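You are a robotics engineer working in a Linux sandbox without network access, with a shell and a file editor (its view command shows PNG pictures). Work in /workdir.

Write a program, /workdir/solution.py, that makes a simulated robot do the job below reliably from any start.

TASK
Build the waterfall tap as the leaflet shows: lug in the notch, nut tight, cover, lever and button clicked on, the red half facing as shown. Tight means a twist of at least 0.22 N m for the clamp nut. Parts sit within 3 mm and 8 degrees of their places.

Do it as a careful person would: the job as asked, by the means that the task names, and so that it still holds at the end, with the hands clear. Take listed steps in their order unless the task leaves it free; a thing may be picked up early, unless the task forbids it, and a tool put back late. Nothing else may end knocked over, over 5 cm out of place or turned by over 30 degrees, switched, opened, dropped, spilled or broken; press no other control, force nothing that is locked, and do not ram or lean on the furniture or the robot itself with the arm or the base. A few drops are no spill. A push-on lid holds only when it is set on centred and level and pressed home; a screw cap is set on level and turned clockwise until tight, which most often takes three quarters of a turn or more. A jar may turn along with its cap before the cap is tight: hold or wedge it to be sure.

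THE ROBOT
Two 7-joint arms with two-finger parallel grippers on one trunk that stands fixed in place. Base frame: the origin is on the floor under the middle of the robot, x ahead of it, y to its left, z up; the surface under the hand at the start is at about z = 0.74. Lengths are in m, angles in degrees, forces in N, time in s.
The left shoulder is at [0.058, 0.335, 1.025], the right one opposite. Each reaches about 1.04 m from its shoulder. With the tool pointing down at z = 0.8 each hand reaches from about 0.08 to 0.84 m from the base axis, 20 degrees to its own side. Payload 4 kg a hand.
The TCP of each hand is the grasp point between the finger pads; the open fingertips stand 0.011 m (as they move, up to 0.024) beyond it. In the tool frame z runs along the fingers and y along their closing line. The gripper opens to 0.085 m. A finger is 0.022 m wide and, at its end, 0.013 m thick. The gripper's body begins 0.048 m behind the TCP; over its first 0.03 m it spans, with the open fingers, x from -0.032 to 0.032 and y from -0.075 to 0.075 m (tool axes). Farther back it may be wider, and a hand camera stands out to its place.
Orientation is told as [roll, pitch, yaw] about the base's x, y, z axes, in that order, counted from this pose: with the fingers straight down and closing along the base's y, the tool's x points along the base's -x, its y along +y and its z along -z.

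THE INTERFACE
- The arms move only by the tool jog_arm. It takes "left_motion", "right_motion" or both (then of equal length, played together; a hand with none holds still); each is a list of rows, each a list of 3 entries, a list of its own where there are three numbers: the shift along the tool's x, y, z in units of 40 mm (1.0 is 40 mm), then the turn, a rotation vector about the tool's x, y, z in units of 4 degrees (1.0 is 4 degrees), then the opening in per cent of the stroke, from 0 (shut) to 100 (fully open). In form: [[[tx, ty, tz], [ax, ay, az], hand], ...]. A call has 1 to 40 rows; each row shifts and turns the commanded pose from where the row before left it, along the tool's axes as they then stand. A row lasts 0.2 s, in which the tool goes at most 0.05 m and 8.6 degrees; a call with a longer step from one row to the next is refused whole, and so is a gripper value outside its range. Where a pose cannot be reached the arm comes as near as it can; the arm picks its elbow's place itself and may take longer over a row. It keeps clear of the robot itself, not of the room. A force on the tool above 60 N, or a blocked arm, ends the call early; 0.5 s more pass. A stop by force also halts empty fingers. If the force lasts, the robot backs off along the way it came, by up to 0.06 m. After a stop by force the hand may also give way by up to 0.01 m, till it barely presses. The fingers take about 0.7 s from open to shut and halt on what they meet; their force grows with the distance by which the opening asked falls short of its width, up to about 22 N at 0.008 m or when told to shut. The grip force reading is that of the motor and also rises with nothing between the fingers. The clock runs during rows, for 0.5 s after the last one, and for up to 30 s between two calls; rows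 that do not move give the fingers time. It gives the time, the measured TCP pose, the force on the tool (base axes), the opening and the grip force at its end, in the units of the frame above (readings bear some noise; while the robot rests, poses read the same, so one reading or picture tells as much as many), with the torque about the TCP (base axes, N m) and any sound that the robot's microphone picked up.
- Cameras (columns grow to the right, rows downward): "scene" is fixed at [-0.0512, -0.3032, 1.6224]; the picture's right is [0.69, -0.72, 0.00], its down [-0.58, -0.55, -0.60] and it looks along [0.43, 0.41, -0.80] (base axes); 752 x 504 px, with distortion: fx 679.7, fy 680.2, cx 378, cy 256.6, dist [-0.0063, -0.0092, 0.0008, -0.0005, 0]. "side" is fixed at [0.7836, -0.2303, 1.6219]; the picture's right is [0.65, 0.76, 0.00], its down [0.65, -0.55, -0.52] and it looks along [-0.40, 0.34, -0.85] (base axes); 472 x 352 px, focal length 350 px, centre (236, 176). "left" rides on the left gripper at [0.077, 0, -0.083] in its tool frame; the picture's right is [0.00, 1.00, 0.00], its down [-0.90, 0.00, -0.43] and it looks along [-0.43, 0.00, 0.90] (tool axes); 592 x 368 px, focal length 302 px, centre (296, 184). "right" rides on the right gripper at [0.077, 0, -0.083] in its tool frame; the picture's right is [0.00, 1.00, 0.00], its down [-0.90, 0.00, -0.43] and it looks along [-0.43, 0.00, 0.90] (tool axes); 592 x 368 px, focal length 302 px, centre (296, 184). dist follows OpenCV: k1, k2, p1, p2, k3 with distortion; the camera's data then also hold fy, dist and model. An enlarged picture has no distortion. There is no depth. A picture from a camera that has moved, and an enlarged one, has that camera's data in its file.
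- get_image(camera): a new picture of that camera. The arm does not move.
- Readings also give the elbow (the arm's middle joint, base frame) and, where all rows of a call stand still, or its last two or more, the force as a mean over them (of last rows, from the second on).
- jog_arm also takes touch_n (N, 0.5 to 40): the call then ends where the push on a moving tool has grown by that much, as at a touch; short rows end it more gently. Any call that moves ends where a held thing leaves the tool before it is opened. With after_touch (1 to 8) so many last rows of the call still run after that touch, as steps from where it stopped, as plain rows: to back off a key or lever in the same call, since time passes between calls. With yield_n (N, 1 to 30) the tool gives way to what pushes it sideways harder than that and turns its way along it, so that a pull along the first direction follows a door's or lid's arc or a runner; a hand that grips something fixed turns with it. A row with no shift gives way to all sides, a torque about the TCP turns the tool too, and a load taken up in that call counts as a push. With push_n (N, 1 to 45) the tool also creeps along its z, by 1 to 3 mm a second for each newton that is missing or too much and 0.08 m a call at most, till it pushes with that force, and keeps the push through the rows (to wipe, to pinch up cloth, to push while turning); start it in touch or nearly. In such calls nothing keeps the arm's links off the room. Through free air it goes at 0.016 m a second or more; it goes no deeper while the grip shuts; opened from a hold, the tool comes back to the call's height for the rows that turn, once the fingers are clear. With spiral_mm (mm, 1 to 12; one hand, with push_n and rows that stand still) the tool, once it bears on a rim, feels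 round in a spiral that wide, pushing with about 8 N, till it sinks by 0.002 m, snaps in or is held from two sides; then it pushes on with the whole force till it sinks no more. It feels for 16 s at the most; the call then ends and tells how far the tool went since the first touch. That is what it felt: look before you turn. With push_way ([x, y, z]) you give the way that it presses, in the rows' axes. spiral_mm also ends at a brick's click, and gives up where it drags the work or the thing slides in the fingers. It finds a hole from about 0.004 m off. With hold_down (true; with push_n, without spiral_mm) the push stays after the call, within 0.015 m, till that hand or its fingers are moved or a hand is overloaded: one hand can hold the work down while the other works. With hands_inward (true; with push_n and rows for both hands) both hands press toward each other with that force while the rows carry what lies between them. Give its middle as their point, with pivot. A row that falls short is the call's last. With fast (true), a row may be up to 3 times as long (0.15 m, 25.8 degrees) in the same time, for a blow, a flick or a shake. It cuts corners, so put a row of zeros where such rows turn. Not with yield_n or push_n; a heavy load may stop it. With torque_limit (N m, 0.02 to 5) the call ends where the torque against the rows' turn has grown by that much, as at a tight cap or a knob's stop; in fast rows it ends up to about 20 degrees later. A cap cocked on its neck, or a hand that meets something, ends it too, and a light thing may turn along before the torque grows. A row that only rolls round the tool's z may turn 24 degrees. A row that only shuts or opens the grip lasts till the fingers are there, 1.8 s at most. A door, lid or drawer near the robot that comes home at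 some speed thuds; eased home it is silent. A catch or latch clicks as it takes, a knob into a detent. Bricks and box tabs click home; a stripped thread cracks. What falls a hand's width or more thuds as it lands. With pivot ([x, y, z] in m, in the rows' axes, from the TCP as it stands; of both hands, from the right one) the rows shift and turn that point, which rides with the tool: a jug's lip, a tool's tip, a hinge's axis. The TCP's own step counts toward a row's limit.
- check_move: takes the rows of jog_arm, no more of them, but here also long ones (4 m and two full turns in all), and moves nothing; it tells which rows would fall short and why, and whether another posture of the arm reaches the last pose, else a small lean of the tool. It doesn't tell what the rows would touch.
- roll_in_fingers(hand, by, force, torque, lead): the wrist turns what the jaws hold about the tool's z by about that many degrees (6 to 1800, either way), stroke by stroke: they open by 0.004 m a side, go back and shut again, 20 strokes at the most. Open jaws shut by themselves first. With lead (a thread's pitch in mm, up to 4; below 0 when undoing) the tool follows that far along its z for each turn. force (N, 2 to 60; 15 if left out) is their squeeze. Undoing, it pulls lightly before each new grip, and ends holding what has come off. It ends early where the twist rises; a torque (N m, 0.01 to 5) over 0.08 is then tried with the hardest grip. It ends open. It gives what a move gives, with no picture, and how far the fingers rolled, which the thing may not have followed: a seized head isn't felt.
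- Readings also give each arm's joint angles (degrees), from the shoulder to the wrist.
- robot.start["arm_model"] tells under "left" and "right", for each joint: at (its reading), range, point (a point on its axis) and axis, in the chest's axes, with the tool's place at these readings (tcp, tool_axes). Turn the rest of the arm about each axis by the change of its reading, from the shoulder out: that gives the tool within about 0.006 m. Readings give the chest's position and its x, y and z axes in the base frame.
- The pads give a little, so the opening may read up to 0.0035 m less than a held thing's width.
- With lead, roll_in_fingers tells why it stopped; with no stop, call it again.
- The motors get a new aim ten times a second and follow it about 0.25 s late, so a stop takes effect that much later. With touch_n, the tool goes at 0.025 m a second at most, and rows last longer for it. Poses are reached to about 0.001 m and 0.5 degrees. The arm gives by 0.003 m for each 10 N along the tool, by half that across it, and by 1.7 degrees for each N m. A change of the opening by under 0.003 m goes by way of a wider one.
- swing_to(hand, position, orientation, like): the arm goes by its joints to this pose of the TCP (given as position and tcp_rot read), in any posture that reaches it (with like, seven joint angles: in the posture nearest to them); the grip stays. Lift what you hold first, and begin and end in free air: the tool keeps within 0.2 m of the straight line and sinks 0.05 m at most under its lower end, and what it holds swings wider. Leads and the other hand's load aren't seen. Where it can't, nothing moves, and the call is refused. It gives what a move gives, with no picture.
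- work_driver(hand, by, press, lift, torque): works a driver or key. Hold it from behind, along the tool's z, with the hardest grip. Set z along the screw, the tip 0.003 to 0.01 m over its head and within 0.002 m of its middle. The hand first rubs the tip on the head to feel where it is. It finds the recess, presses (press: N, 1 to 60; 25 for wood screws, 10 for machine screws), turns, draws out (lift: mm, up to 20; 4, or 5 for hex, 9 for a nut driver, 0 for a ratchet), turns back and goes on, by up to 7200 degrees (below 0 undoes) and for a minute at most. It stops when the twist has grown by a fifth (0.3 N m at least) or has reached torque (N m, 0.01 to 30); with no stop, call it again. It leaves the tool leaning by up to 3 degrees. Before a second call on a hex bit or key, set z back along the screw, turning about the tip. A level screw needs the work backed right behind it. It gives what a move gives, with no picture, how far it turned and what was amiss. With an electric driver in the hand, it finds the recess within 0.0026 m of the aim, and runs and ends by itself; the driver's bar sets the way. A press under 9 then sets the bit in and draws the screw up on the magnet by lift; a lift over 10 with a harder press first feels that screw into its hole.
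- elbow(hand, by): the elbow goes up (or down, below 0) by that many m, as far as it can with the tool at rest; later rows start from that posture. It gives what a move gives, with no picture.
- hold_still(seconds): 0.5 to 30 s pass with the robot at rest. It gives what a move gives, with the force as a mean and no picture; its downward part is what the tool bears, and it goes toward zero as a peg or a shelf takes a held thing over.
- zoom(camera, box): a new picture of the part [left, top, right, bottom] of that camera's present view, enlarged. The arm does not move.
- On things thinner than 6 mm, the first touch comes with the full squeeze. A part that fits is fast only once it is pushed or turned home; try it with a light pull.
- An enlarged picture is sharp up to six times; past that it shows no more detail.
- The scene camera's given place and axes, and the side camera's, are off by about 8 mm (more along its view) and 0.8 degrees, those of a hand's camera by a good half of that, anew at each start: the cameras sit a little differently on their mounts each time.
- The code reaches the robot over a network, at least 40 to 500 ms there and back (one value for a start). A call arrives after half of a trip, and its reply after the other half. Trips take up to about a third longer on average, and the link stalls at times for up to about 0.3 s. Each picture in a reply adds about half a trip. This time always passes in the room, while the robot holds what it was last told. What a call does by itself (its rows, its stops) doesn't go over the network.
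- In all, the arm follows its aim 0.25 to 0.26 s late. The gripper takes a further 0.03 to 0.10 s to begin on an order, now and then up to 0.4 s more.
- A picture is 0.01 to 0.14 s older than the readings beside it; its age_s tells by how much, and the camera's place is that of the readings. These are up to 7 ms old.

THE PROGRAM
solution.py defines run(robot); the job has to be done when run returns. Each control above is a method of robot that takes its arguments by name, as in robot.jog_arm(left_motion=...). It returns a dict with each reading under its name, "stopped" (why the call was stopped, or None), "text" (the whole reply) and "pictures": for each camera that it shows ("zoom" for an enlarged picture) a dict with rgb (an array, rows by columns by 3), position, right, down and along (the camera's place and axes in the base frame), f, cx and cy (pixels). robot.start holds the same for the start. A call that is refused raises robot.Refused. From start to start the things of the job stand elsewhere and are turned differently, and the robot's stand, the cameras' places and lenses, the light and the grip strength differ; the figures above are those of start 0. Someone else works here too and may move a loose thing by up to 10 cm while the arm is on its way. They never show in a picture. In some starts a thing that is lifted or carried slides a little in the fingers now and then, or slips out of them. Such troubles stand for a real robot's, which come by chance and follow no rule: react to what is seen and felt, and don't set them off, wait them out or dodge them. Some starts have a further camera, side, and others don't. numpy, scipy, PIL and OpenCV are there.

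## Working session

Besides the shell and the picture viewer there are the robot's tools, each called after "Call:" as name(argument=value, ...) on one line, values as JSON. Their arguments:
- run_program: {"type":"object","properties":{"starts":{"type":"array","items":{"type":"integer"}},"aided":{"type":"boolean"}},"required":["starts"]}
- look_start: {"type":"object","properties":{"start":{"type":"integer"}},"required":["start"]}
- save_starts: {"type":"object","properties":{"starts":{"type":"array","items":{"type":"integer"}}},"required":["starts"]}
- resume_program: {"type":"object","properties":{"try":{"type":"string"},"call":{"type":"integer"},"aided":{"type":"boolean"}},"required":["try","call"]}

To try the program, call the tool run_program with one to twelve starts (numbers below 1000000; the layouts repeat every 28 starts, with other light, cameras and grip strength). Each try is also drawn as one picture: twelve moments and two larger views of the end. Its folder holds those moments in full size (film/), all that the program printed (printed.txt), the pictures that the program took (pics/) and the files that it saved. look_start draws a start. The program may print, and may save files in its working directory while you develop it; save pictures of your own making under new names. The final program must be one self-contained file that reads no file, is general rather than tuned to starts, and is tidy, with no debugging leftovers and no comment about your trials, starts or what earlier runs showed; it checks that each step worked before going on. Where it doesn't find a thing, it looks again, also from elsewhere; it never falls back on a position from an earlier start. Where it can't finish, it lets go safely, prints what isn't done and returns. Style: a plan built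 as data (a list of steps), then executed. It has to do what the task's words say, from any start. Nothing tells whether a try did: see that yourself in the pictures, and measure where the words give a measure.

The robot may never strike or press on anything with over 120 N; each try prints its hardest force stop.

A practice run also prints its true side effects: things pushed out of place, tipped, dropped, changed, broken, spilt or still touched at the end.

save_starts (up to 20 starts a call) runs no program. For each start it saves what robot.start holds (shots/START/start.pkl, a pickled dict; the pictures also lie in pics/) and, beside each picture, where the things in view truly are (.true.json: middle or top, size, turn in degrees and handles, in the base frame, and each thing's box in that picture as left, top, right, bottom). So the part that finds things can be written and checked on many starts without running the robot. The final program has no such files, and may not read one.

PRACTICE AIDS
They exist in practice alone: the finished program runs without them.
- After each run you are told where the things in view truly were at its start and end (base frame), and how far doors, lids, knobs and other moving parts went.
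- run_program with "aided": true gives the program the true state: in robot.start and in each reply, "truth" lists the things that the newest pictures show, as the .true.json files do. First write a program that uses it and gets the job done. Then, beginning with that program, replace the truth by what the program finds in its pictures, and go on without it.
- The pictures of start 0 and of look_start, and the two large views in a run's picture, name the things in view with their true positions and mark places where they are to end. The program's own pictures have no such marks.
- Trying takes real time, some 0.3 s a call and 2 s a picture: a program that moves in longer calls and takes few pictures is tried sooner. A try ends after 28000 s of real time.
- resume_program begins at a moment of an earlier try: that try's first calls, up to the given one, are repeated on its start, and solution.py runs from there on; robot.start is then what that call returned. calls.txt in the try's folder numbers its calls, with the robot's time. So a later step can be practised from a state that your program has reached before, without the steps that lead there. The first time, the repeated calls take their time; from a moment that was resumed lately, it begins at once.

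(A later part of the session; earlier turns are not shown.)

```bash
cd /workdir; cat src/b_vision.py
```

```text
# ---------------------------------------------------------------- pictures

CAMERA_PLACE = np.array([77.0, 0.0, -83.0])
CAMERA_AXES = np.array([[0, 1, 0], [-0.9026, 0, -0.4306], [-0.4306, 0, 0.9026]]).T
FAINT_EDGE = 0.03


def to_mm(position):
    return np.asarray(position, float) * 1000 - TABLE_HEIGHT * Z


def ramp(value, low, high):
    return np.clip((value - low) / (high - low), 0, 1)


def sample(image, uv):
    """The image's values at these pixel positions, of any array shape."""
    flat = uv.reshape(-1, 2).astype(np.float32)
    grid = np.resize(flat, (len(flat) // 1000 + 1, 1000, 2))
    values = cv2.remap(image, grid, None, cv2.INTER_LINEAR, borderMode=cv2.BORDER_REPLICATE)
    return values.reshape(-1, *image.shape[2:])[:len(flat)].reshape(uv.shape[:-1] + image.shape[2:])


def edge_field(image, faint):
    """Edges as vectors at twice the angle of their normals, nearly of unit length where distinct."""
    gx, gy = (cv2.Sobel(image, cv2.CV_32F, *order, scale=1 / 8) for order in ((1, 0), (0, 1)))
    xx, yy, xy = (gx * gx).sum(2), (gy * gy).sum(2), (gx * gy).sum(2)
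    return np.dstack([xx - yy, 2 * xy]) / (xx + yy + faint ** 2)[..., None]


def thinned(points, count):
    return points[np.random.default_rng(0).permutation(len(points))[:count]]


def doubled(normals):
    return np.stack([normals[..., 0] ** 2 - normals[..., 1] ** 2, 2 * normals[..., 0] * normals[..., 1]], -1)


class View:
    """A hand camera's picture. `mount` holds the camera's error on its hand, shared by all its views."""

    def __init__(self, picture, tool, gap, mount):
        self.tool, self.mount = tool, mount
        self.hand = Body(hand_solids(gap), tool)
        told = pose(to_mm(picture['position']))
        told[:3, :3] = Rotation.from_matrix(np.array([picture[k] for k in ('right', 'down', 'along')]).T).as_matrix()
        self.socket = tool @ pose(CAMERA_PLACE)
        self.aim = inverse(self.socket) @ told
        self.focal, self.centre = picture['f'], np.array([picture['cx'], picture['cy']]) - 0.5
        self.image = np.log(cv2.GaussianBlur(picture['rgb'].astype(np.float32), (0, 0), 1.0) + 25)
        self.size = np.array(self.image.shape[1::-1])
        self.field = edge_field(self.image, FAINT_EDGE)
        self.tints = self.find_tints()

    def find_tints(self):
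        """How surely each pixel has each tint, most of them told against the colour of the table."""
        red, green, blue = np.moveaxis(self.image, 2, 0)
        warmth = red - blue
        wood = (warmth > np.percentile(warmth, 40)) & (green > np.percentile(green, 25))
        r, g, b = np.median(self.image[wood], axis=0)
        return {'red': ramp(red - green - (r - g), 0.2, 0.45),
                'brown': ramp(red - green - (r - g), 0.02, 0.12),
                'blue': ramp(-warmth, 0.25, 0.5),
                'grey': ramp(r - b - warmth, 0.3 * (r - b), 0.7 * (r - b) + 0.02),
                'yellow': ramp(green - blue - (g - b), 0.05, 0.25),
                'dark': ramp(g - green, 0.15, 0.45) * ramp(r - b - warmth, 0, 0.5 * (r - b) + 0.02),
                'pale': ramp(g - green, 0.6, 0.3)}

    @property
    def camera(self):
        return self.socket @ pose(self.mount[:3], self.mount[3:]) @ self.aim

    def project(self, points):
        local = carry(inverse(self.camera), points)
        return self.centre + self.focal * local[..., :2] / np.maximum(local[..., 2:], 1e-3)

    def scale_at(self, point):
        """Pixels to the mm at this point."""
        return self.focal / np.linalg.norm(point - self.camera[:3, 3])

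    def frames(self, uv):
        return ((uv > 2) & (uv < self.size - 3)).all(-1)

    def shows(self, points, bodies):
        """Which points lie in the picture with nothing in front of them."""
        shown = self.frames(self.project(points))
        shown[shown] = in_sight(points[shown], self.camera[:3, 3], bodies)
        shown[shown] = in_sight(points[shown], self.camera[:3, 3], [self.hand], lambda far: far - SIGHT_STEPS[22:])
        return shown

    def edges(self, body, others, spacing):
        """The body's edges that this view can see: points in its frame, pixels, normals and solids' numbers."""
        eye = carry(inverse(body.pose), self.camera[:3, 3])
        edges = np.vstack([at_height(solid.edges(eye, spacing), i) for i, solid in enumerate(body.solids)])
        edges = edges[self.shows(carry(body.pose, edges[:, :3]), [body, *others])]
        uv = self.project(carry(body.pose, edges[:, :3]))
        ways = self.project(carry(body.pose, edges[:, :3] + edges[:, 3:6])) - uv
        broadside = np.linalg.norm(ways, axis=1) > 0.3 * self.scale_at(body.pose[:3, 3])
        return edges[broadside, :3], uv[broadside], unit(ways[broadside, ::-1] * [1, -1]), edges[broadside, 6].astype(int)


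SIGHT_STEPS = np.r_[0.8, 1.5, 2.5, np.arange(4, 40, 2), np.arange(40, 170, 4)]


def in_sight(points, eye, bodies, depths=lambda far: SIGHT_STEPS):
    far = np.linalg.norm(eye - points, axis=1, keepdims=True)
    rays = points[:, None] + unit(eye - points)[:, None] * np.maximum(depths(far), 0)[..., None]
    free = np.ones(len(points), bool)
    for body in bodies:
        free[free] = body.distance(rays[free]).min(axis=1, initial=1) > -0.15
    return free


# ---------------------------------------------------------------- searching the table

class Chart:
    """A part of the table as several views show it from above, at any height."""

    def __init__(self, views, middle, span, margin, cell, screens=()):
        """Things are sought within `span` of the middle and may stand out by `margin`.
        What lies behind the hand or one of the screens in a view doesn't count."""
        self.cell, self.screens, self.border = cell, screens, int(margin / cell) + 2
        halves = [int(half / cell) + self.border for half in np.broadcast_to(span, 2)]
        self.sheet = middle[:2] + cell * np.stack(np.meshgrid(*(np.arange(-n, n + 1) for n in halves)), -1)
        self.grid = self.sheet[self.border:-self.border, self.border:-self.border]
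        self.views, self.layers = views, {}
        self.sources = [self.prepare(view) for view in views]

    def prepare(self, view):
        """The view's colours and tints, smoothed to the cell's size, and where nothing hides the table."""
        clear = np.zeros(view.size[::-1], np.float32)
        clear[3:-3, 3:-3] = 1
        for body in [Body(view.hand.solids[:10], view.tool), *self.screens]:
            for solid in body.solids:
                outline = view.project(carry(body.pose, solid.skin(12)))
                cv2.fillConvexPoly(clear, cv2.convexHull(np.clip(outline, -3e3, 3e3).astype(np.int32)), 0)
        blur = 0.4 * self.cell * view.focal / view.camera[2, 3]
        maps = np.dstack([view.image, *view.tints.values()])
        return cv2.GaussianBlur(maps, (0, 0), blur), cv2.erode(clear, np.ones((3, 3)))

    def layer(self, height):
        """The mean over the views of the edge field and of the tints at this height."""
        if height not in self.layers:
            total, count = 0, 0
            points = np.dstack([self.sheet, np.full(self.sheet.shape[:2], height)])
            for view, (maps, clear) in zip(self.views, self.sources):
                uv = view.project(points).astype(np.float32)
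                weight = cv2.remap(clear, uv, None, cv2.INTER_NEAREST)[..., None]
                flat = cv2.remap(maps, uv, None, cv2.INTER_LINEAR)
                field = cv2.GaussianBlur(edge_field(flat[..., :3].copy(), 0.09), (0, 0), 0.6)
                total, count = total + weight * np.dstack([field, flat[..., 3:]]), count + weight
            mean = np.moveaxis(total / np.maximum(count, 1), 2, 0)
            self.layers[height] = dict(zip(('cos', 'sin', *self.views[0].tints), np.ascontiguousarray(mean)))
        return self.layers[height]

    def pattern(self, body):
        """What the body looks like from above: level edges, points of each tint, and the table round it."""
        eye = body.pose[:3, 3] + 3000 * Z
        edges = np.vstack([s.edges(carry(inverse(body.pose), eye), self.cell) for s in body.solids])
        points, ways = carry(body.pose, edges[:, :3]), edges[:, 3:] @ body.pose[:3, :3].T
        keep = (np.abs(ways[:, 2]) < 0.7) & (points[:, 2] > 2) & in_sight(points, eye, [body])
        patches = {}
        for solid in filter(lambda s: s.tint, body.solids):
            skin = carry(body.pose, solid.skin(1.5 * self.cell, inset=0.5))
            patches.setdefault(solid.tint, []).extend(skin[body.distance(skin + 1.5 * Z) > 1])
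        patches = {tint: np.array(skin)[in_sight(np.array(skin), eye, [body])] for tint, skin in patches.items() if skin}
        outline = cv2.convexHull(body.skin(4)[:, :2].astype(np.float32))[:, 0]
        around = at_height(np.vstack([outline + 9 * heading(angle)[:2] for angle in range(0, 360, 30)]), 0)
        around = around[[cv2.pointPolygonTest(outline, tuple(p[:2]), True) < -7 for p in around]]
        patches = {tint: thinned(skin, 40) for tint, skin in patches.items() if len(skin)}
        return points[keep], unit(ways[keep]), patches, thinned(around, 30)

    def respond(self, points, name, weights=1.0):
        """For every cell, the weighted mean of one map over these points placed there."""
        rows, columns = self.grid.shape[:2]
        total = np.zeros((rows, columns), np.float32)
        corners = np.clip(np.round(points[:, :2] / self.cell).astype(int) + self.border, 0, 2 * self.border)
        for (x, y), height, weight in zip(corners, np.round(points[:, 2] / 3) * 3, np.resize(weights, len(points)).tolist()):
            total += weight * self.layer(height)[name][y:y + rows, x:x + columns]
        return total / len(points)

    def search(self, body, yaws, allowed=None, count=1):
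        """The likeliest poses, with their scores, of a body that rests as given, turned by any of these yaws."""
        points, ways, patches, around = self.pattern(body)
        scores = []
        for yaw in yaws:
            spin = pose(turn=yaw * Z)
            wanted = -doubled(carry(spin, ways))
            edge = sum(self.respond(carry(spin, points), name, wanted[:, i]) for i, name in enumerate(('cos', 'sin')))
            tints = [self.respond(carry(spin, skin), tint) for tint, skin in patches.items()]
            alone = 1 - 0.8 * self.respond(carry(spin, around), 'grey')
            scores.append(edge * alone * (0.25 + 0.75 * np.mean(tints, axis=0) if tints else 1))
        best, which = np.max(scores, axis=0), np.argmax(scores, axis=0)
        if allowed is not None:
            best[~allowed] = -1
        found = []
        for _ in range(count):
            cell = np.unravel_index(best.argmax(), best.shape)
            found.append((best[cell], pose([*self.grid[cell], 0], yaws[which[cell]] * Z) @ body.pose))
            best[np.linalg.norm(self.grid - self.grid[cell], axis=2) < 15] = -1
        return found


# ---------------------------------------------------------------- fitting

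def common_shift(view, uv, normals, reach):
    """The shift in pixels that brings most of these edges onto the picture's edges."""
    stride = max(1.0, reach / 14)
    field = cv2.GaussianBlur(view.field, (0, 0), 0.6 * stride)
    span = np.arange(-reach, reach + stride / 2, stride)
    shifts = np.stack(np.meshgrid(span, span), -1).reshape(-1, 2)
    agreement = (sample(field, uv + shifts[:, None]) * doubled(normals)).sum(2).mean(1)
    return shifts[np.argmax(agreement * (1 - 0.1 * (shifts ** 2).sum(1) / reach ** 2))]


def nearest_edges(view, uv, normals, reach):
    """How far along its normal each edge lies in the picture, and how distinct it is there."""
    span = np.arange(-np.ceil(reach) - 2, np.ceil(reach) + 3)
    lines = uv[:, None] + normals[:, None] * span[:, None]
    sideways = normals[:, None, ::-1] * [1, -1]
    profile = np.mean([sample(view.image, lines + k * sideways) for k in (-2, 0, 2)], axis=0)
    slope = np.linalg.norm(profile[:, 2:] - profile[:, :-2], axis=2) / 2
    before, here, after = slope[:, :-2], slope[:, 1:-1], slope[:, 2:]
    strength = here ** 2 / (here ** 2 + FAINT_EDGE ** 2)
    merit = strength * here ** 0.3 * np.exp(-(span[2:-2] / reach) ** 2) * (here >= before) * (here >= after)
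    pick = np.arange(len(uv)), merit.argmax(1)
    fraction = (after - before)[pick] / (2 * (2 * here - before - after)[pick] + 1e-9)
    return span[2:-2][pick[1]] + np.clip(fraction, -0.5, 0.5), strength[pick] * (merit[pick] > 0)


def fit(views, solids, model, spreads, others=(), slack=3.0, spacing=1.5):
    """Finds the values for which the pose model(values) puts the solids' edges on those in the views.

    The values start at zero and are expected within `spreads`; the edges may lie `slack` mm off.
    The whole outline is shifted into place first, then each solid's, then each bit of edge.
    """
    spreads = np.asarray(spreads, float)
    values = np.zeros(len(spreads))
    stages = [('whole', slack)] + [('solid', r) for r in (5.0, 3.0, 2.0) if r < slack / 3]
    for grain, reach in stages + [('edge', r) for r in (1.6, 1.2, 0.9, 0.7, 0.5, 0.5)]:
        body = Body(solids, model(values))
        marks = []
        for view in views:
            points, uv, normals, owners = view.edges(body, others, spacing)
            scale = view.scale_at(body.pose[:3, 3])
            if len(points) < 8:
                continue
            if grain == 'edge':
                offsets, weights = nearest_edges(view, uv, normals, max(2.0, reach * scale))
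                weights = 4 * weights * np.array([solid.trust for solid in solids])[owners]
            else:
                offsets, weights = np.zeros((2, len(uv)))
                for group in [owners == i for i in set(owners)] if grain == 'solid' else [owners >= 0]:
                    offsets[group] = normals[group] @ common_shift(view, uv[group], normals[group], reach * scale)
                    weights[group] = min(1.0, 30 / group.sum()) * (group.sum() >= 8)
            marks.append((view, points, uv + offsets[:, None] * normals, normals / scale, weights))
        if not marks:
            break

        def misses(trial):
            place = model(trial)
            return np.concatenate([((view.project(carry(place, points)) - goal) * normals).sum(1)
                                   for view, points, goal, normals, _ in marks])

        for _ in range(2):
            miss = misses(values)
            slopes = np.column_stack([misses(values + step) - miss for step in 0.01 * np.eye(len(values))]) / 0.01
            change = np.zeros(len(values))
            for _ in range(6):
                weights = np.concatenate([mark[4] for mark in marks]) / (1 + ((miss + slopes @ change) / (0.4 * reach)) ** 2)
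                change = -np.linalg.solve(slopes.T * weights @ slopes + np.diag(spreads ** -2),
                                          slopes.T * weights @ miss + values / spreads ** 2)
            values = values + change
    return model(values)


def scan(views, solids, places, others=()):
    """How well the solids' edges agree with the views at each of these poses, which lie near the first."""
    places, total, count = np.array(places), 0, 0
    for view in views:
        points, _, normals, _ = view.edges(Body(solids, places[0]), others, 1.2)
        if len(points):
            field = cv2.GaussianBlur(view.field, (0, 0), 0.35 * view.scale_at(places[0, :3, 3]))
            uv = view.project(points @ places[:, :3, :3].transpose(0, 2, 1) + places[:, None, :3, 3])
            total, count = total + (sample(field, uv) * doubled(normals)).sum((1, 2)), count + len(points)
    return total / max(count, 1) + np.zeros(len(places))


def likeness(views, body, others=()):
    """How well the views agree with the body where it is, from 0 to 1: edges in place, and tints."""
    edges, tints = [], {}
    for view in views:
        points, uv, normals, _ = view.edges(body, others, 1.5)
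        if len(points):
            reach = max(1.0, 0.5 * view.scale_at(body.pose[:3, 3]))
            lines = uv[:, None] + normals[:, None] * np.linspace(-reach, reach, 5)[:, None]
            edges.extend((sample(view.field, lines) * doubled(normals)[:, None]).sum(2).max(1))
        for solid in filter(lambda s: s.tint, body.solids):
            skin = carry(body.pose, solid.skin(3.0, inset=0.7))
            skin = skin[view.shows(skin, [body, *others])]
            tints.setdefault(solid.tint, []).extend(sample(view.tints[solid.tint], view.project(skin)))
    if len(edges) < 12:
        return 0.0
    tints = [np.mean(values) for values in tints.values() if len(values) > 3]
    return float(np.mean(edges) * (0.5 + 0.5 * np.mean(tints) if tints else 1))
```

```bash
cd /workdir; cat src/c_arm.py src/y_debug.py; cat dev/b.sh dev/build.py; ls dev; cat dev/plan1.py dev/show.py dev/lib.py
```

```text
# ---------------------------------------------------------------- the arms

STRAIGHT_DOWN = pose(turn=180 * Y)
STROKE = 85.0
WRIST_BACK = 309.5
UPPER_ARM, FOREARM = 421.0, 314.0
ARM_LENGTH = (290.0, 728.0)
TRUNK_FRONT = 190.0
GUARD_FORCE = 6.0


class Setback(Exception):
    """A step went wrong in a way that another attempt may mend."""


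def tool_pose(at, yaw, lean=(0, 0, 0)):
    """The tool pointing down, turned by yaw, then leant by a level rotation vector."""
    return pose(at, lean) @ pose(turn=yaw * Z) @ STRAIGHT_DOWN


def sighting(target, distance, yaw, slant, lean):
    """The tool pose from which the camera sees the target `slant` degrees off the tool's axis."""
    return tool_pose(target, yaw, lean) @ pose(-CAMERA_PLACE - distance * heading(90 + slant)[[0, 2, 1]])


def yaw_and_lean(tool):
    lean = unit(np.cross(-Z, tool[:3, 2])) * angle_between(-Z, tool[:3, 2])
    return bearing(-(pose(turn=-lean) @ tool)[:3, 0]), lean


def raised(place, by):
    return pose(by * Z) @ place


class Arm:
    """One arm with its gripper and camera. `tool` is its measured pose, `aim` the commanded one."""

    def __init__(self, robot, side):
        self.robot, self.side = robot, side
        self.outward = 1 if side == 'left' else -1
        chest, axes = robot.start['chest position'], np.array(robot.start['chest axes'])
        self.shoulder = to_mm(chest + robot.start['arm_model'][side]['point'][1] @ axes)
        self.mount, self.clicked = np.zeros(6), False
        self.read(robot.start)
        self.aim, self.opening = self.tool, min(self.gap, STROKE)

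    def read(self, reply):
        self.reply = reply
        self.clicked |= any(line.startswith('heard') and ('snap' in line or 'click' in line)
                            for line in reply.get('text', '').splitlines())
        self.tool = pose(to_mm(reply[self.side + '_position']))
        turn = Rotation.from_euler('xyz', reply[self.side + '_tcp_rot'], degrees=True)
        self.tool[:3, :3] = turn.as_matrix() @ STRAIGHT_DOWN[:3, :3]
        self.gap = 1000 * reply[self.side + '_grip_width']
        self.force = np.array(reply[self.side + '_wrist_force'])
        self.joints = np.array(reply[self.side + '_joint angles'])
        trace(self, reply)  #DBG

    # What the arm can reach

    def to_wrist(self, tool):
        return carry(tool, -WRIST_BACK * Z) - self.shoulder

    def easy_yaw(self, tool):
        """The yaw at which the last joint is in the middle of its range."""
        return bearing(self.to_wrist(tool)) + 180 - 12 * self.outward

    def twist(self, tool):
        """How far the pose turns the last joint from the middle of its range."""
        return (yaw_and_lean(tool)[0] - self.easy_yaw(tool) + 180) % 360 - 180

    def strain(self, tool):
        """A cost that grows toward the limits of the arm and is infinite past them."""
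        length, twist = np.linalg.norm(self.to_wrist(tool)), abs(self.twist(tool))
        if twist > 148 or not ARM_LENGTH[0] < length < ARM_LENGTH[1]:
            return np.inf
        flex = angle_between(self.to_wrist(tool) - self.to_elbow(tool), tool[:3, 2])
        if not 15 < flex < 112 or min(tool[0, 3], carry(tool, -WRIST_BACK * Z)[0]) < TRUNK_FRONT:
            return np.inf
        return (length / 500 + 2 * ramp(length, 690, 730) + ramp(length, 360, 290) + ramp(twist, 60, 160)
                + ramp(flex, 100, 115) + ramp(flex, 45, 15))

    def to_elbow(self, tool):
        """From the shoulder to the elbow, when that is up."""
        wrist = self.to_wrist(tool)
        length = np.linalg.norm(wrist)
        spread = np.arccos(min(1.0, (length ** 2 + UPPER_ARM ** 2 - FOREARM ** 2) / (2 * length * UPPER_ARM)))
        return UPPER_ARM * (np.cos(spread) * unit(wrist) + np.sin(spread) * unit(Z - unit(wrist) * unit(wrist)[2]))

    def posture(self, tool):
        """Roughly the joint angles that reach the pose with the elbow up."""
        wrist, elbow = self.to_wrist(tool), self.to_elbow(tool)
        tilt = bearing([elbow[2], elbow @ heading(bearing(wrist))])
        return np.array([-self.outward * bearing(wrist), tilt, 0, angle_between(elbow, wrist - elbow), 0,
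                         angle_between(wrist - elbow, tool[:3, 2]), -self.outward * self.twist(tool)])

    def bones(self, tool):
        """Points along the arm at this pose, from the palm to the elbow."""
        ends = carry(tool, -70 * Z), self.shoulder + self.to_elbow(tool)
        return np.vstack([np.linspace(self.shoulder + self.to_wrist(tool), end, 7) for end in ends])

    def nearness(self, tool, bones):
        """A cost for coming near the other arm's bones, infinite where the arms might meet."""
        apart = np.linalg.norm(self.bones(tool)[:, None] - bones, axis=2).min()
        return np.inf if apart < 170 else 2 * ramp(apart, 240, 170)

    def nearest_yaw(self, at, yaw):
        """The yaw nearest to this one that the arm takes with ease at a place."""
        upright = tool_pose(at, yaw)
        return self.easy_yaw(upright) + np.clip(self.twist(upright), -90, 90)

    # Moving

    def jog(self, path, **options):
        """Runs through these poses, one to a row, and tells why the arm stopped early, if it did."""
        for first in range(0, len(path), 40):
            rows = []
            for goal in path[first:first + 40]:
                step = inverse(self.aim) @ goal
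                rows.append([(step[:3, 3] / 40).tolist(), (turn_of(step) / 4).tolist(), 100 * self.opening / STROKE])
                self.aim = goal
            self.read(self.robot.jog_arm(**{self.side + '_motion': rows}, **options))
            stopped = self.reply['stopped'] or ('the arm fell short' if 'out of reach' in self.reply['text'] else None)
            if stopped or 'push_n' in options or np.linalg.norm(self.tool[:3, 3] - self.aim[:3, 3]) > 15:
                self.aim = self.tool
            if stopped:
                return stopped
        return None

    def route(self, goals, stride):
        """Rows from the aim through these poses, turning the way that the last joint allows."""
        yaw, lean = yaw_and_lean(self.aim)
        yaw += 360 * round((self.easy_yaw(self.aim) - self.outward * self.joints[6] - yaw) / 360)
        here, path = np.r_[self.aim[:3, 3], yaw, lean], []
        for goal in goals:
            there = np.r_[goal[:3, 3], self.easy_yaw(goal) + self.twist(goal), yaw_and_lean(goal)[1]]
            change = there - here
            if np.linalg.norm(change[:2]) < 1 and abs(change[3]) > 355:
                change[3] -= 360 * np.sign(change[3])
            rows = max(np.linalg.norm(change[:3]) / stride, (abs(change[3]) + np.linalg.norm(change[4:])) / 8)
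            for share in np.linspace(0, 1, int(np.ceil(rows - 0.01)) + 1)[1:]:
                now = here + share * change
                path.append(tool_pose(now[:3], now[3], now[4:]))
            here = here + change
        return path

    def move(self, *goals, stride=35.0, **options):
        """Goes through these poses and comes to rest at the last."""
        stopped = self.jog(self.route(goals, stride) + [goals[-1]] * 3, **options)
        if stopped:
            raise Setback(stopped)

    def travel(self, goal, level, loaded=False):
        """Rises till the TCP is at this level, goes across and comes down to the goal."""
        lifted = [raised(place, max(0.0, level - place[2, 3])) for place in (self.aim, goal)]
        if loaded:
            return self.move(*lifted, goal)
        self.move(*lifted)
        if np.abs(self.joints - self.posture(self.aim))[[0, 2]].max() > 30:
            self.raise_elbow(raised(goal, max(0.0, level + 30 - goal[2, 3])))
        if self.aim[2, 3] > goal[2, 3] + 0.1:
            self.move(goal)

    def raise_elbow(self, tool):
        """Takes the elbow-up posture again, from which the arm drifts as it moves; the tool waits at this pose."""
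        self.move(tool)
        turn = Rotation.from_matrix(tool[:3, :3] @ STRAIGHT_DOWN[:3, :3].T).as_euler('xyz', degrees=True)
        try:
            self.read(self.robot.swing_to(hand=self.side, position=((tool[:3, 3] + TABLE_HEIGHT * Z) / 1000).tolist(),
                                          orientation=turn.tolist(), like=self.posture(tool).tolist()))
        except self.robot.Refused as refusal:
            print('REFUSED', refusal)  #DBG
            return
        DBG['swings'] = DBG.get('swings', 0) + 1  #DBG
        if self.reply['stopped']:
            self.aim = self.tool
        self.move(tool)

    def settle(self, goal, point):
        """Goes gently to the goal, then corrects by the measured pose till this point of the tool is in place."""
        self.move(goal, stride=5.0, touch_n=GUARD_FORCE)
        for _ in range(5):
            miss = carry(goal, point) - carry(self.tool, point)
            if np.linalg.norm(miss * [1, 1, 0.3]) < 0.2:
                break
            self.move(pose(0.8 * miss) @ self.aim)

    def lower(self, depth, force, stride=2.0):
        """Goes straight down till it has gone this deep or pushes with this force; tells whether it touched."""
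        goal = raised(self.aim, -depth)
        return bool(self.jog(self.route([goal], stride) + [goal] * 2, touch_n=force))

    def set_opening(self, opening):
        self.opening = float(np.clip(opening, 0, STROKE))
        return self.jog([self.aim])

    # Looking

    def viewpoint(self, target, distance, twist, slant, lean=(0, 0, 0)):
        """A pose for looking at the target, leant toward the shoulder as far as the arm's length asks."""
        toward_shoulder = unit(np.cross(Z, self.shoulder - target))
        for extra in range(0, 50, 4):
            leaning = lean + extra * toward_shoulder
            tool = sighting(target, distance, self.easy_yaw(tool_pose(target, 0, leaning)) + twist, slant, leaning)
            if np.linalg.norm(self.to_wrist(tool)) < ARM_LENGTH[1] - 25:
                break
        return tool

    def look(self, target=None, radius=None):
        """A picture of all that is in view, or an enlarged one of a ball round the target."""
        if target is None:
            reply = self.robot.get_image(camera=self.side)
        else:
            lens = self.robot.start['pictures'][self.side]
            size = np.array(lens['rgb'].shape[1::-1])
            socket = self.tool @ pose(CAMERA_PLACE) @ pose(self.mount[:3], self.mount[3:])
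            local = carry(inverse(socket), target) @ CAMERA_AXES
            middle = (lens['cx'], lens['cy']) + lens['f'] * local[:2] / local[2]
            half = size / 2 * np.clip(2 * lens['f'] * radius / local[2] / size[1], 1 / 6, 1)
            middle = np.clip(middle, half, size - half)
            reply = self.robot.zoom(camera=self.side, box=[int(round(v)) for v in (*(middle - half), *(middle + half))])
        record(self, reply)  #DBG
        return View(reply['pictures'][self.side if target is None else 'zoom'], self.tool, self.gap, self.mount)


import pickle, time
DBG = dict(log=[], tag='', truth={}, elbow=[], t0=time.time(), verbose=False, n=0)
SHORT = {'flow comb': 'comb', 'tap cartridge': 'cartridge', 'pop-up rod': 'rod', 'clamp nut': 'nut', 'dome cover': 'cover',
         'mixer lever': 'lever', 'red and blue index button': 'button', 'rod stand': 'stand', 'leaflet': 'leaflet'}
def note_truth(reply):
    for t in reply.get('truth') or []:
        if t['name'] in SHORT: DBG['truth'][SHORT[t['name']]] = dict(t, time=DBG.get('time',0))
def trace(arm, reply):
    note_truth(reply)
    DBG['time'] = reply['time_s']
    DBG['elbow'].append((reply['time_s'], arm.side, reply[arm.side + '_elbow'], reply[arm.side + '_joint angles'], arm.tool[:3, 3].round(), round(arm.twist(arm.tool))))
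    known = ('time_s', 'left_', 'right_', 'chest', 'left joints', 'right joints', 'stopped in', 'picture', 'truth', 'zoom')
    extra = ' | '.join(x for x in reply.get('text', '').split('\n') if x and not x.startswith(known))
    if DBG['verbose'] or reply.get('stopped') or 'heard' in extra:
        if not reply.get('pictures'):
            print(f"    [{reply['time_s']:.0f}] {DBG['tag']} {arm.side[0]} {arm.tool[:3,3].round(1)} F{arm.force} gap {arm.gap:.1f} | {(reply.get('stopped') or '').split('; the commanded')[0].replace('the force on the tool changed by as much as was asked', 'touch').replace('stopped in ', '')} | {extra[:300]}")
def record(arm, reply):
    (name, pic), = reply['pictures'].items(); note_truth(reply)
    DBG['log'].append(dict(tag=DBG['tag'], side=arm.side, name=name, pic={k: v for k, v in pic.items() if k != 'rgb'}, png=cv2.imencode('.png', pic['rgb'])[1],
                           tool=arm.tool.copy(), gap=arm.gap, mount=arm.mount.copy(), truth=reply.get('truth'), time=DBG['time']))
def tag(text): DBG['tag'] = text
def dump(**extra):
    pickle.dump(dict(log=DBG['log'], elbow=DBG['elbow'], **extra), open('log.pkl', 'wb'))
    e = [x for x in DBG['elbow'] if x[1] == 'left']
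    print('sim', DBG['time'], 'real', round(time.time() - DBG['t0']), 'pictures', len(DBG['log']), 'calls', len(DBG['elbow']), 'max left elbow y', max(x[2][1] for x in e), 'swings', DBG.get('swings'))
def truth_of(name):
    t = DBG['truth'][name]; c = to_mm(t['centre']); yaw = t['yaw'] - 90
    back = {'lever': 22, 'cartridge': 1.5}.get(name, 0)
    return pose([*(c - back * heading(yaw))[:2], t['foot_top_z'][0] * 1000 - TABLE_HEIGHT], yaw * Z)
np.set_printoptions(precision=1, suppress=True, linewidth=200)
def fmt(a):
    if isinstance(a, np.ndarray) and a.shape == (4, 4): return f'{a[:3,3]}r{turn_of(a)}'
    if isinstance(a, np.ndarray): return np.array2string(a, precision=2)
    if isinstance(a, (float, np.floating)): return f'{a:.2f}'
    return str(a)
def note(*a): print(f"[{DBG.get('time',0):.0f}]", *map(fmt, a))
def versus(name, place):
    if name not in DBG['truth']: return ''
    t = DBG['truth'][name]; E = truth_of(name); e = (bearing(place[:3, 0]) - bearing(E[:3, 0]) + 180) % 360 - 180
    return f"err {place[:3,3]-E[:3,3]} yaw {e:.0f} tilt {t['tilt']}" + ('' if t['time'] == DBG['time'] else ' (stale)')
def keep(name, body, others, views):
    for l in DBG['log'][-len(views):]: l.setdefault('bodies', []).append((name, body.pose.copy())); l['things'] = {k: b.pose for k, b in DBG['job'].things.items()}
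def show_measure(name, views, body, others, score):
    keep(name, body, others, views); note(DBG['tag'], name, 'like', score, body.pose[:3, 3], versus(name, body.pose))
def show_load(load, views, place, others, start):
    body = Body(load.rest.solids, place); keep(load.name, body, others, views); arm = load.move.arm
    for l in DBG['log'][-len(views):]: l['prior'] = load.place; l['holder'] = (arm.tool.copy(), arm.gap); l['things'] = {k: b.pose for k, b in DBG['job'].things.items()}; l['band'] = load.move.hold.band
    d = inverse(arm.tool) @ place; ref = load.held
    true = carry(inverse(arm.tool), truth_of(load.name)[:3, 3]).round(1) if load.name in DBG['truth'] else ''
    note('  load', load.name, 'like', np.array([likeness([view], body, others) for view in views]), 'gap', round(arm.gap, 1), 'scan', start[[0, 1, 3]], 'shift', (d[:3, 3] - ref[:3, 3]).round(1), 'turn', turn_of(d @ inverse(ref)).round(1), 'true', true, versus(load.name, place))
def show_move(name, body, move):
    if move.arm is None: return note('plan', name, None)
    t = body.pose @ move.pick; g = move.goal @ move.pick; a = move.arm
    note('plan', name, a.side, 'cost', move.cost, 'open', move.opening, 'leans', round(angle_between(t[:3, 2], -Z)), round(angle_between(g[:3, 2], -Z)), 'tcp', move.pick[:3, 3].round(1), 'twists', round(a.twist(t)), round(a.twist(g)), 'len', round(np.linalg.norm(a.to_wrist(t))), round(np.linalg.norm(a.to_wrist(g))))
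def show_insert(load, goal):
    note('  insert', load.name, 'off', load.place[:3, 3] - goal[:3, 3], 'click', load.move.arm.clicked)
def show_seated(name, views, body, others, goal):
    keep(name, body, others, views)
    for l in DBG['log'][-len(views):]: l['prior'] = goal; l['things'] = {k: b.pose for k, b in DBG['job'].things.items()}
    note('  seated', name, 'like', np.array([likeness([v], body, others) for v in views]), 'fit', body.pose[:3, 3] - goal[:3, 3], turn_of(inverse(goal) @ body.pose), 'goal vs truth', versus(name, goal))
_run = run
def run(robot):
    import traceback
    try: _run(robot)
    except Exception as e:
        print(traceback.format_exc()); print('CRASH', repr(e)[:200])
    job = DBG['job']; dump(things={k: b.pose for k, b in job.things.items()}, mounts={a.side: a.mount for a in job.arms})

_print = print
def print(*a, **k):
    with open('trace.txt', 'a') as f: _print(*a, **k, file=f)
    if a and str(a[0]).startswith(('Could not', 'CRASH', 'sim', 'Not done')): _print(' '.join(map(str, a))[:150])
cd /workdir; python3 dev/build.py solution.py dbg src/a_shapes.py src/b_vision.py src/c_arm.py src/d_parts.py src/e_task.py $1 src/y_debug.py && python3 -c "import solution" && wc -l solution.py
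import sys,glob,re
def build(parts,out,debug=False):
    s=''.join(open(p).read() for p in parts)
    if not debug: s=''.join(l for l in s.splitlines(True) if '#DBG' not in l)
    open(out,'w').write(s)
if __name__=='__main__':
    out=sys.argv[1]; dbg=sys.argv[2]=='dbg'
    build(sys.argv[3:],out,dbg)
b.sh
ba0.py
base.py
base2.py
build.py
cal0.npy
cal017.pkl
cal019.pkl
collect1.py
elb.py
lay.py
layouts.pkl
lib.py
m1.py
m2.py
mont.py
obs019.pkl
p1.py
p2.py
p3.py
p4.py
p5.py
p6.py
p6p.py
plan1.py
probe.py
probe2.py
rect.py
scan.py
scan2.py
show.py
slides.py
t1.py
t16.py
t2.py
t3.py
t4.py
t5.py
t6.py
t7.py
wit.py
exec(open('dev/lib.py').read())
exec(open('src/d_parts.py').read()); exec(open('src/e_task.py').read()); exec(open('src/y_debug.py').read()); print=_print
class R: pass
def shot_truth(n):
    T={}
    for f in glob.glob(f'shots/{n}/**/*.true.json',recursive=True):
        d=json.load(open(f))
        for t in (d if isinstance(d,list) else d.get('things',[])): T[SHORT[t['name']]]=t
    return T
def mkjob(r,T):
    n=int(r.split('start')[1]); rb=R(); rb.start=pickle.load(open(f'shots/{n%28}/start.pkl','rb'))
    job=Job(rb); D,V,_=load(r,lambda t:False); tr=dict(D['truth'],**shot_truth(n%28)); job.things['tap']=Body(TAP,T); DBG['job']=job
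    t=tr['leaflet']; job.things['leaflet']=Body(LEAFLET,pose(to_mm(t['centre'])*[1,1,0],(t['yaw']+90)*Z)@pose(-96.5*X)@pose(turn=LEAFLET_LEAN*Y))
    for k in RESTS: job.things[k]=Body(RESTS[k][0].solids,true_place(tr[k])); job.rests[k]=RESTS[k][0]
    return job
def one(r):
    job=mkjob(r,C[r][0]); o=r[9:]; t0=time.time()
    globals()['show_move']=lambda *a:None
    for k in SEATS:
        m=job.plan_fitting(k)
        if m: t=job.things[k].pose@m.pick; o+=f" | {k[:3]} {m.arm.side[0]} {m.cost:.1f}{' tight' if m.opening-m.hold.width<10 else ''} p{angle_between(t[:3,2],-Z):.0f}"+(' high' if m.seat.entry!=SEATS[k].entry else '')
        else: o+=f' | {k} NONE'
        job.things[k]=Body(RESTS[k][0].solids,raised(job.seat_on_tap(k).poses[0],-6*(k=='nut')))
    return o+f' {time.time()-t0:.0f}s'
if __name__=='__main__':
    C=cals(); todo={int(r.split('start')[1]):r for r in C}
    from multiprocessing import Pool
    for o in Pool(2).map(one,[todo[int(n)] for n in sys.argv[1].split(',')] if len(sys.argv)>1 else [todo[n] for n in sorted(todo)],1): print(o)
exec(open('dev/lib.py').read())
# show.py run pattern[,pattern] [cols] [scale] [from:to]
run=sys.argv[1] if '/' in sys.argv[1] else 'runs/'+sys.argv[1]; pats=sys.argv[2].split(',')
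D,V,M=load(run,lambda t:any(p in t for p in pats)); ims=[]
if len(sys.argv)>5: V=eval(f'V[{sys.argv[5]}]')
for v in V:
    v.mount=v.logged_mount; l=D['log'][v.index]
    bs=[Body(MODELS[n],P) for n,P in l.get('bodies',[])]
    ims.append(draw(v,bs,[Body(TAP,D['things']['tap'])],2.0,f"{v.index} {v.tag} {l['time']:.0f}"))
sheet(ims,int(sys.argv[3]) if len(sys.argv)>3 else 3,scale=float(sys.argv[4]) if len(sys.argv)>4 else 0.9)
import pickle,time,sys,glob,json,os
exec(''.join(open(f'/workdir/src/{n}.py').read() for n in ('a_shapes','b_vision','c_arm')))
SHORT = {'flow comb': 'comb', 'tap cartridge': 'cartridge', 'pop-up rod': 'rod', 'clamp nut': 'nut', 'dome cover': 'cover',
         'mixer lever': 'lever', 'red and blue index button': 'button', 'rod stand': 'stand', 'leaflet': 'leaflet'}
def true_place(t):
    name=SHORT[t['name']]; c = to_mm(t['centre']); yaw = t['yaw'] - 90
    back = {'lever': 22, 'cartridge': 1.5}.get(name, 0)
    return pose([*(c - back * heading(yaw))[:2], t['foot_top_z'][0] * 1000 - TABLE_HEIGHT], yaw * Z)
def load(run,want=None,mounts=None):
    D=pickle.load(open(f'{run}/log.pkl','rb'))
    mounts=mounts or {'left':np.zeros(6),'right':np.zeros(6)}; V=[]
    truth={}
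    for i,l in enumerate(D['log']):
        for t in l['truth'] or []:
            if t['name'] in SHORT: truth[SHORT[t['name']]]=t
        if want and not want(l['tag']): continue
        pic=dict(l['pic'],rgb=cv2.imdecode(l['png'],1))
        v=View(pic,l['tool'],l['gap'],mounts[l['side']]); v.tag=l['tag']; v.side=l['side']; v.rgb=pic['rgb']; v.truth=dict(truth); v.index=i; v.logged_mount=l['mount']; V.append(v)
    D['truth']=truth
    return D,V,mounts
def draw(v,bodies,others=(),spacing=1.5,text='',scale=1):
    im=cv2.resize(v.rgb[:,:,::-1],None,fx=scale,fy=scale,interpolation=cv2.INTER_CUBIC)
    for b in bodies:
        for u in v.edges(b,[o for o in [*others,*bodies] if o is not b],spacing)[1]:
            cv2.circle(im,tuple(np.round(((u+0.5)*scale-0.5)*8).astype(int)),9,(0,255,0) if b is bodies[0] else (255,0,255),-1,cv2.LINE_AA,3)
    cv2.putText(im,text,(4,20),0,0.65,(0,0,255),2)
    return im
def sheet(ims,cols,out='v/a.png',scale=1):
    ims=[cv2.resize(i,None,fx=scale,fy=scale,interpolation=cv2.INTER_AREA) for i in ims]
    while len(ims)%cols: ims.append(0*ims[0])
    cv2.imwrite(out,np.vstack([np.hstack(ims[i:i+cols]) for i in range(0,len(ims),cols)]))
def runs(n): return sorted(glob.glob(f'runs/{n}_start*'),key=lambda r:int(r.split('start')[1]))
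np.set_printoptions(precision=2,suppress=True,linewidth=200)
MODELS=dict(comb=COMB,cartridge=CARTRIDGE,nut=NUT,cover=COVER,lever=LEVER,button=BUTTON,rod=ROD,stand=STAND)
def cals():
    C=pickle.load(open('dev/cal019.pkl','rb')); C.update(pickle.load(open('dev/cal017.pkl','rb'))); return C
```

```bash
cd /workdir; sh dev/b.sh; ls runs | tail -8
```

```text
1550 solution.py
023_start8
023_start9
024_start10
024_start13
024_start15
024_start18
024_start2
024_start8
```

Call:
run_program(starts=[14,17,19,20,21,22,23,24], aided=true)

```text
start 14: the program ran to its end; ended at 947 s after 374 calls; force stops 0; side effects: none; picture: runs/025_start14/film.png
truly, at the start (base frame, m): flow comb middle [0.429, 0.184, 0.753], turned -112.0 degrees; tap cartridge middle [0.464, 0.087, 0.775], turned 26.0 degrees; pop-up rod middle [0.629, 0.126, 0.79], turned -70.0 degrees; clamp nut middle [0.383, 0.054, 0.748], turned -2.0 degrees; dome cover middle [0.565, -0.146, 0.753], turned 17.0 degrees; mixer lever middle [0.457, -0.279, 0.752], turned 49.0 degrees; red and blue index button middle [0.446, -0.181, 0.747], turned 115.0 degrees; rod stand middle [0.628, 0.128, 0.756], turned -70.0 degrees; leaflet middle [0.821, 0.09, 0.873], turned -77.0 degrees
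truly, at the end (base frame, m): flow comb middle [0.429, -0.03, 0.815], turned -90.0 degrees; tap cartridge middle [0.503, -0.03, 0.851], turned -89.0 degrees; pop-up rod middle [0.547, -0.03, 0.8], turned 34.0 degrees; clamp nut middle [0.505, -0.03, 0.853], turned -46.0 degrees; dome cover middle [0.505, -0.03, 0.857], turned 47.0 degrees; mixer lever middle [0.483, -0.03, 0.885], turned -91.0 degrees; red and blue index button middle [0.505, -0.03, 0.899], turned -91.0 degrees
Could not click the cover on: the fingers missed the cover
sim 947.0 real 1061 pictures 93 calls 283 max left elbow y 0.38 swings 10

start 17: the program ran to its end; ended at 383 s after 176 calls; force stops 0; side effects: none; picture: runs/025_start17/film.png
truly, at the start (base frame, m): flow comb middle [0.328, 0.042, 0.753], turned -1.0 degrees; tap cartridge middle [0.572, 0.22, 0.775], turned 78.0 degrees; pop-up rod middle [0.406, 0.027, 0.79], turned -51.0 degrees; clamp nut middle [0.336, 0.197, 0.748], turned 61.0 degrees; dome cover middle [0.551, 0.08, 0.753], turned -82.0 degrees; mixer lever middle [0.546, -0.076, 0.752], turned -58.0 degrees; red and blue index button middle [0.44, -0.35, 0.747], turned -159.0 degrees; rod stand middle [0.405, 0.028, 0.756], turned -51.0 degrees
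truly, at the end (base frame, m): flow comb middle [0.328, 0.042, 0.753], turned -1.0 degrees; tap cartridge middle [0.572, 0.22, 0.775], turned 78.0 degrees; pop-up rod middle [0.406, 0.027, 0.79], turned -51.0 degrees; clamp nut middle [0.336, 0.197, 0.748], turned 61.0 degrees; dome cover middle [0.551, 0.08, 0.753], turned -82.0 degrees; mixer lever middle [0.546, -0.076, 0.752], turned -58.0 degrees; red and blue index button middle [0.44, -0.35, 0.747], turned -159.0 degrees; rod stand middle [0.405, 0.028, 0.756], turned -51.0 degrees; leaflet middle [0.783, -0.147, 0.873], turned -84.0 degrees
Could not find the parts: the lever is not in sight
Not done: find the parts; set the comb into the spout; set the cartridge in, lug in the notch; set the nut on; tighten the nut; click the cover on; cl
sim 383.3 real 430 pictures 54 calls 124 max left elbow y 0.4194 swings 15

start 19: the program ran to its end; ended at 433 s after 176 calls; force stops 0; side effects: none; picture: runs/025_start19/film.png
truly, at the start (base frame, m): flow comb middle [0.623, -0.053, 0.753], turned -95.0 degrees; tap cartridge middle [0.675, 0.039, 0.775], turned -54.0 degrees; pop-up rod middle [0.552, 0.19, 0.79], turned -81.0 degrees; clamp nut middle [0.681, 0.224, 0.748], turned 63.0 degrees; dome cover middle [0.445, 0.091, 0.753], turned -5.0 degrees; mixer lever middle [0.639, -0.195, 0.752], turned -14.0 degrees; red and blue index button middle [0.48, -0.033, 0.747], turned 4.0 degrees; rod stand middle [0.551, 0.192, 0.756], turned -81.0 degrees
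truly, at the end (base frame, m): flow comb middle [0.623, -0.053, 0.753], turned -95.0 degrees; tap cartridge middle [0.675, 0.039, 0.775], turned -54.0 degrees; pop-up rod middle [0.552, 0.19, 0.79], turned -81.0 degrees; clamp nut middle [0.681, 0.224, 0.748], turned 63.0 degrees; dome cover middle [0.445, 0.091, 0.753], turned -5.0 degrees; mixer lever middle [0.639, -0.195, 0.752], turned -14.0 degrees; red and blue index button middle [0.48, -0.033, 0.747], turned 4.0 degrees; rod stand middle [0.551, 0.192, 0.756], turned -81.0 degrees
Could not find the parts: the lever is not in sight
Not done: find the parts; set the comb into the spout; set the cartridge in, lug in the notch; set the nut on; tighten the nut; click the cover on; cl
sim 432.7 real 476 pictures 56 calls 122 max left elbow y 0.4371 swings 14

start 20: the program ran to its end; ended at 350 s after 169 calls; force stops 0; side effects: none; picture: runs/025_start20/film.png
truly, at the start (base frame, m): flow comb middle [0.527, 0.043, 0.753], turned -166.0 degrees; tap cartridge middle [0.278, 0.125, 0.775], turned 118.0 degrees; pop-up rod middle [0.307, 0.215, 0.79], turned -83.0 degrees; clamp nut middle [0.271, 0.035, 0.748], turned 56.0 degrees; dome cover middle [0.477, -0.163, 0.753], turned 99.0 degrees; mixer lever middle [0.298, -0.122, 0.752], turned -19.0 degrees; red and blue index button middle [0.419, -0.107, 0.747], turned 113.0 degrees; leaflet middle [0.719, -0.148, 0.873], turned -94.0 degrees; rod stand middle [0.306, 0.217, 0.756], turned -83.0 degrees
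truly, at the end (base frame, m): flow comb middle [0.527, 0.043, 0.753], turned -166.0 degrees; tap cartridge middle [0.278, 0.125, 0.775], turned 118.0 degrees; pop-up rod middle [0.307, 0.215, 0.79], turned -83.0 degrees; clamp nut middle [0.271, 0.035, 0.748], turned 56.0 degrees; dome cover middle [0.477, -0.163, 0.753], turned 99.0 degrees; mixer lever middle [0.298, -0.122, 0.752], turned -19.0 degrees; red and blue index button middle [0.419, -0.107, 0.747], turned 113.0 degrees; rod stand middle [0.306, 0.217, 0.756], turned -83.0 degrees; leaflet middle [0.719, -0.148, 0.873], turned -94.0 degrees
Could not find the parts: the lever is not in sight
Not done: find the parts; set the comb into the spout; set the cartridge in, lug in the notch; set the nut on; tighten the nut; click the cover on; cl
sim 349.9 real 418 pictures 56 calls 115 max left elbow y 0.4389 swings 12

start 21: the program ran to its end; ended at 350 s after 157 calls; force stops 0; side effects: none; picture: runs/025_start21/film.png
truly, at the start (base frame, m): flow comb middle [0.487, 0.114, 0.753], turned 37.0 degrees; tap cartridge middle [0.321, 0.362, 0.775], turned -43.0 degrees; pop-up rod middle [0.411, 0.209, 0.79], turned -123.0 degrees; clamp nut middle [0.282, 0.028, 0.748], turned 14.0 degrees; dome cover middle [0.441, -0.231, 0.753], turned -54.0 degrees; mixer lever middle [0.516, -0.012, 0.752], turned 102.0 degrees; red and blue index button middle [0.297, 0.299, 0.747], turned -138.0 degrees; rod stand middle [0.411, 0.21, 0.756], turned -123.0 degrees; leaflet middle [0.703, -0.052, 0.873], turned -93.0 degrees
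truly, at the end (base frame, m): flow comb middle [0.487, 0.114, 0.753], turned 37.0 degrees; tap cartridge middle [0.321, 0.362, 0.775], turned -43.0 degrees; pop-up rod middle [0.411, 0.209, 0.79], turned -123.0 degrees; clamp nut middle [0.282, 0.028, 0.748], turned 14.0 degrees; dome cover middle [0.441, -0.231, 0.753], turned -54.0 degrees; mixer lever middle [0.516, -0.012, 0.752], turned 102.0 degrees; red and blue index button middle [0.297, 0.299, 0.747], turned -138.0 degrees; rod stand middle [0.411, 0.21, 0.756], turned -123.0 degrees
Could not find the parts: the lever is not in sight
Not done: find the parts; set the comb into the spout; set the cartridge in, lug in the notch; set the nut on; tighten the nut; click the cover on; cl
sim 349.8 real 401 pictures 48 calls 111 max left elbow y 0.5266 swings 13

start 22: the program ran to its end; ended at 386 s after 171 calls; force stops 0; side effects: none; picture: runs/025_start22/film.png
truly, at the start (base frame, m): flow comb middle [0.319, -0.214, 0.753], turned -159.0 degrees; tap cartridge middle [0.235, -0.013, 0.775], turned 172.0 degrees; pop-up rod middle [0.31, 0.033, 0.79], turned -103.0 degrees; clamp nut middle [0.364, 0.154, 0.748], turned -14.0 degrees; dome cover middle [0.432, -0.188, 0.753], turned 73.0 degrees; mixer lever middle [0.409, -0.007, 0.752], turned -19.0 degrees; red and blue index button middle [0.487, -0.124, 0.747], turned 143.0 degrees; rod stand middle [0.31, 0.034, 0.756], turned -103.0 degrees; leaflet middle [0.722, -0.016, 0.873], turned -98.0 degrees
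truly, at the end (base frame, m): flow comb middle [0.319, -0.214, 0.753], turned -159.0 degrees; tap cartridge middle [0.235, -0.013, 0.775], turned 172.0 degrees; pop-up rod middle [0.31, 0.033, 0.79], turned -103.0 degrees; clamp nut middle [0.364, 0.154, 0.748], turned -14.0 degrees; dome cover middle [0.432, -0.188, 0.753], turned 73.0 degrees; mixer lever middle [0.409, -0.007, 0.752], turned -19.0 degrees; red and blue index button middle [0.487, -0.124, 0.747], turned 143.0 degrees; rod stand middle [0.31, 0.034, 0.756], turned -103.0 degrees
Could not find the parts: the lever is not in sight
Not done: find the parts; set the comb into the spout; set the cartridge in, lug in the notch; set the nut on; tighten the nut; click the cover on; cl
sim 386.2 real 446 pictures 54 calls 119 max left elbow y 0.4128 swings 14

start 23: the program ran to its end; ended at 375 s after 156 calls; force stops 0; side effects: none; picture: runs/025_start23/film.png
truly, at the start (base frame, m): flow comb middle [0.506, 0.204, 0.753], turned 175.0 degrees; tap cartridge middle [0.686, -0.029, 0.775], turned 103.0 degrees; pop-up rod middle [0.566, 0.277, 0.79], turned -71.0 degrees; clamp nut middle [0.525, 0.105, 0.748], turned -143.0 degrees; dome cover middle [0.435, -0.026, 0.753], turned 30.0 degrees; mixer lever middle [0.493, -0.134, 0.752], turned 179.0 degrees; red and blue index button middle [0.56, -0.211, 0.747], turned 70.0 degrees; rod stand middle [0.565, 0.278, 0.756], turned -71.0 degrees
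truly, at the end (base frame, m): flow comb middle [0.506, 0.204, 0.753], turned 175.0 degrees; tap cartridge middle [0.686, -0.029, 0.775], turned 103.0 degrees; pop-up rod middle [0.566, 0.277, 0.79], turned -71.0 degrees; clamp nut middle [0.525, 0.105, 0.748], turned -143.0 degrees; dome cover middle [0.435, -0.026, 0.753], turned 30.0 degrees; mixer lever middle [0.493, -0.134, 0.752], turned 179.0 degrees; red and blue index button middle [0.56, -0.211, 0.747], turned 70.0 degrees; rod stand middle [0.565, 0.278, 0.756], turned -71.0 degrees
Could not find the parts: the lever is not in sight
Not done: find the parts; set the comb into the spout; set the cartridge in, lug in the notch; set the nut on; tighten the nut; click the cover on; cl
sim 374.8 real 425 pictures 56 calls 102 max left elbow y 0.4045 swings 8

start 24: the program ran to its end; ended at 346 s after 165 calls; force stops 0; side effects: none; picture: runs/025_start24/film.png
truly, at the start (base frame, m): flow comb middle [0.38, 0.18, 0.753], turned -158.0 degrees; tap cartridge middle [0.35, -0.017, 0.775], turned 106.0 degrees; pop-up rod middle [0.456, 0.071, 0.79], turned -55.0 degrees; clamp nut middle [0.443, 0.206, 0.748], turned -59.0 degrees; dome cover middle [0.529, -0.202, 0.753], turned 6.0 degrees; mixer lever middle [0.443, -0.259, 0.752], turned 147.0 degrees; red and blue index button middle [0.354, -0.201, 0.747], turned -1.0 degrees; rod stand middle [0.454, 0.072, 0.756], turned -55.0 degrees; leaflet middle [0.728, -0.046, 0.873], turned -80.0 degrees
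truly, at the end (base frame, m): flow comb middle [0.38, 0.18, 0.753], turned -158.0 degrees; tap cartridge middle [0.35, -0.017, 0.775], turned 106.0 degrees; pop-up rod middle [0.456, 0.071, 0.79], turned -55.0 degrees; clamp nut middle [0.443, 0.206, 0.748], turned -59.0 degrees; dome cover middle [0.529, -0.202, 0.753], turned 6.0 degrees; mixer lever middle [0.443, -0.259, 0.752], turned 147.0 degrees; red and blue index button middle [0.354, -0.201, 0.747], turned -1.0 degrees; rod stand middle [0.454, 0.072, 0.756], turned -55.0 degrees
Could not find the parts: the lever is not in sight
Not done: find the parts; set the comb into the spout; set the cartridge in, lug in the notch; set the nut on; tighten the nut; click the cover on; cl
sim 345.9 real 416 pictures 56 calls 111 max left elbow y 0.4233 swings 12
```

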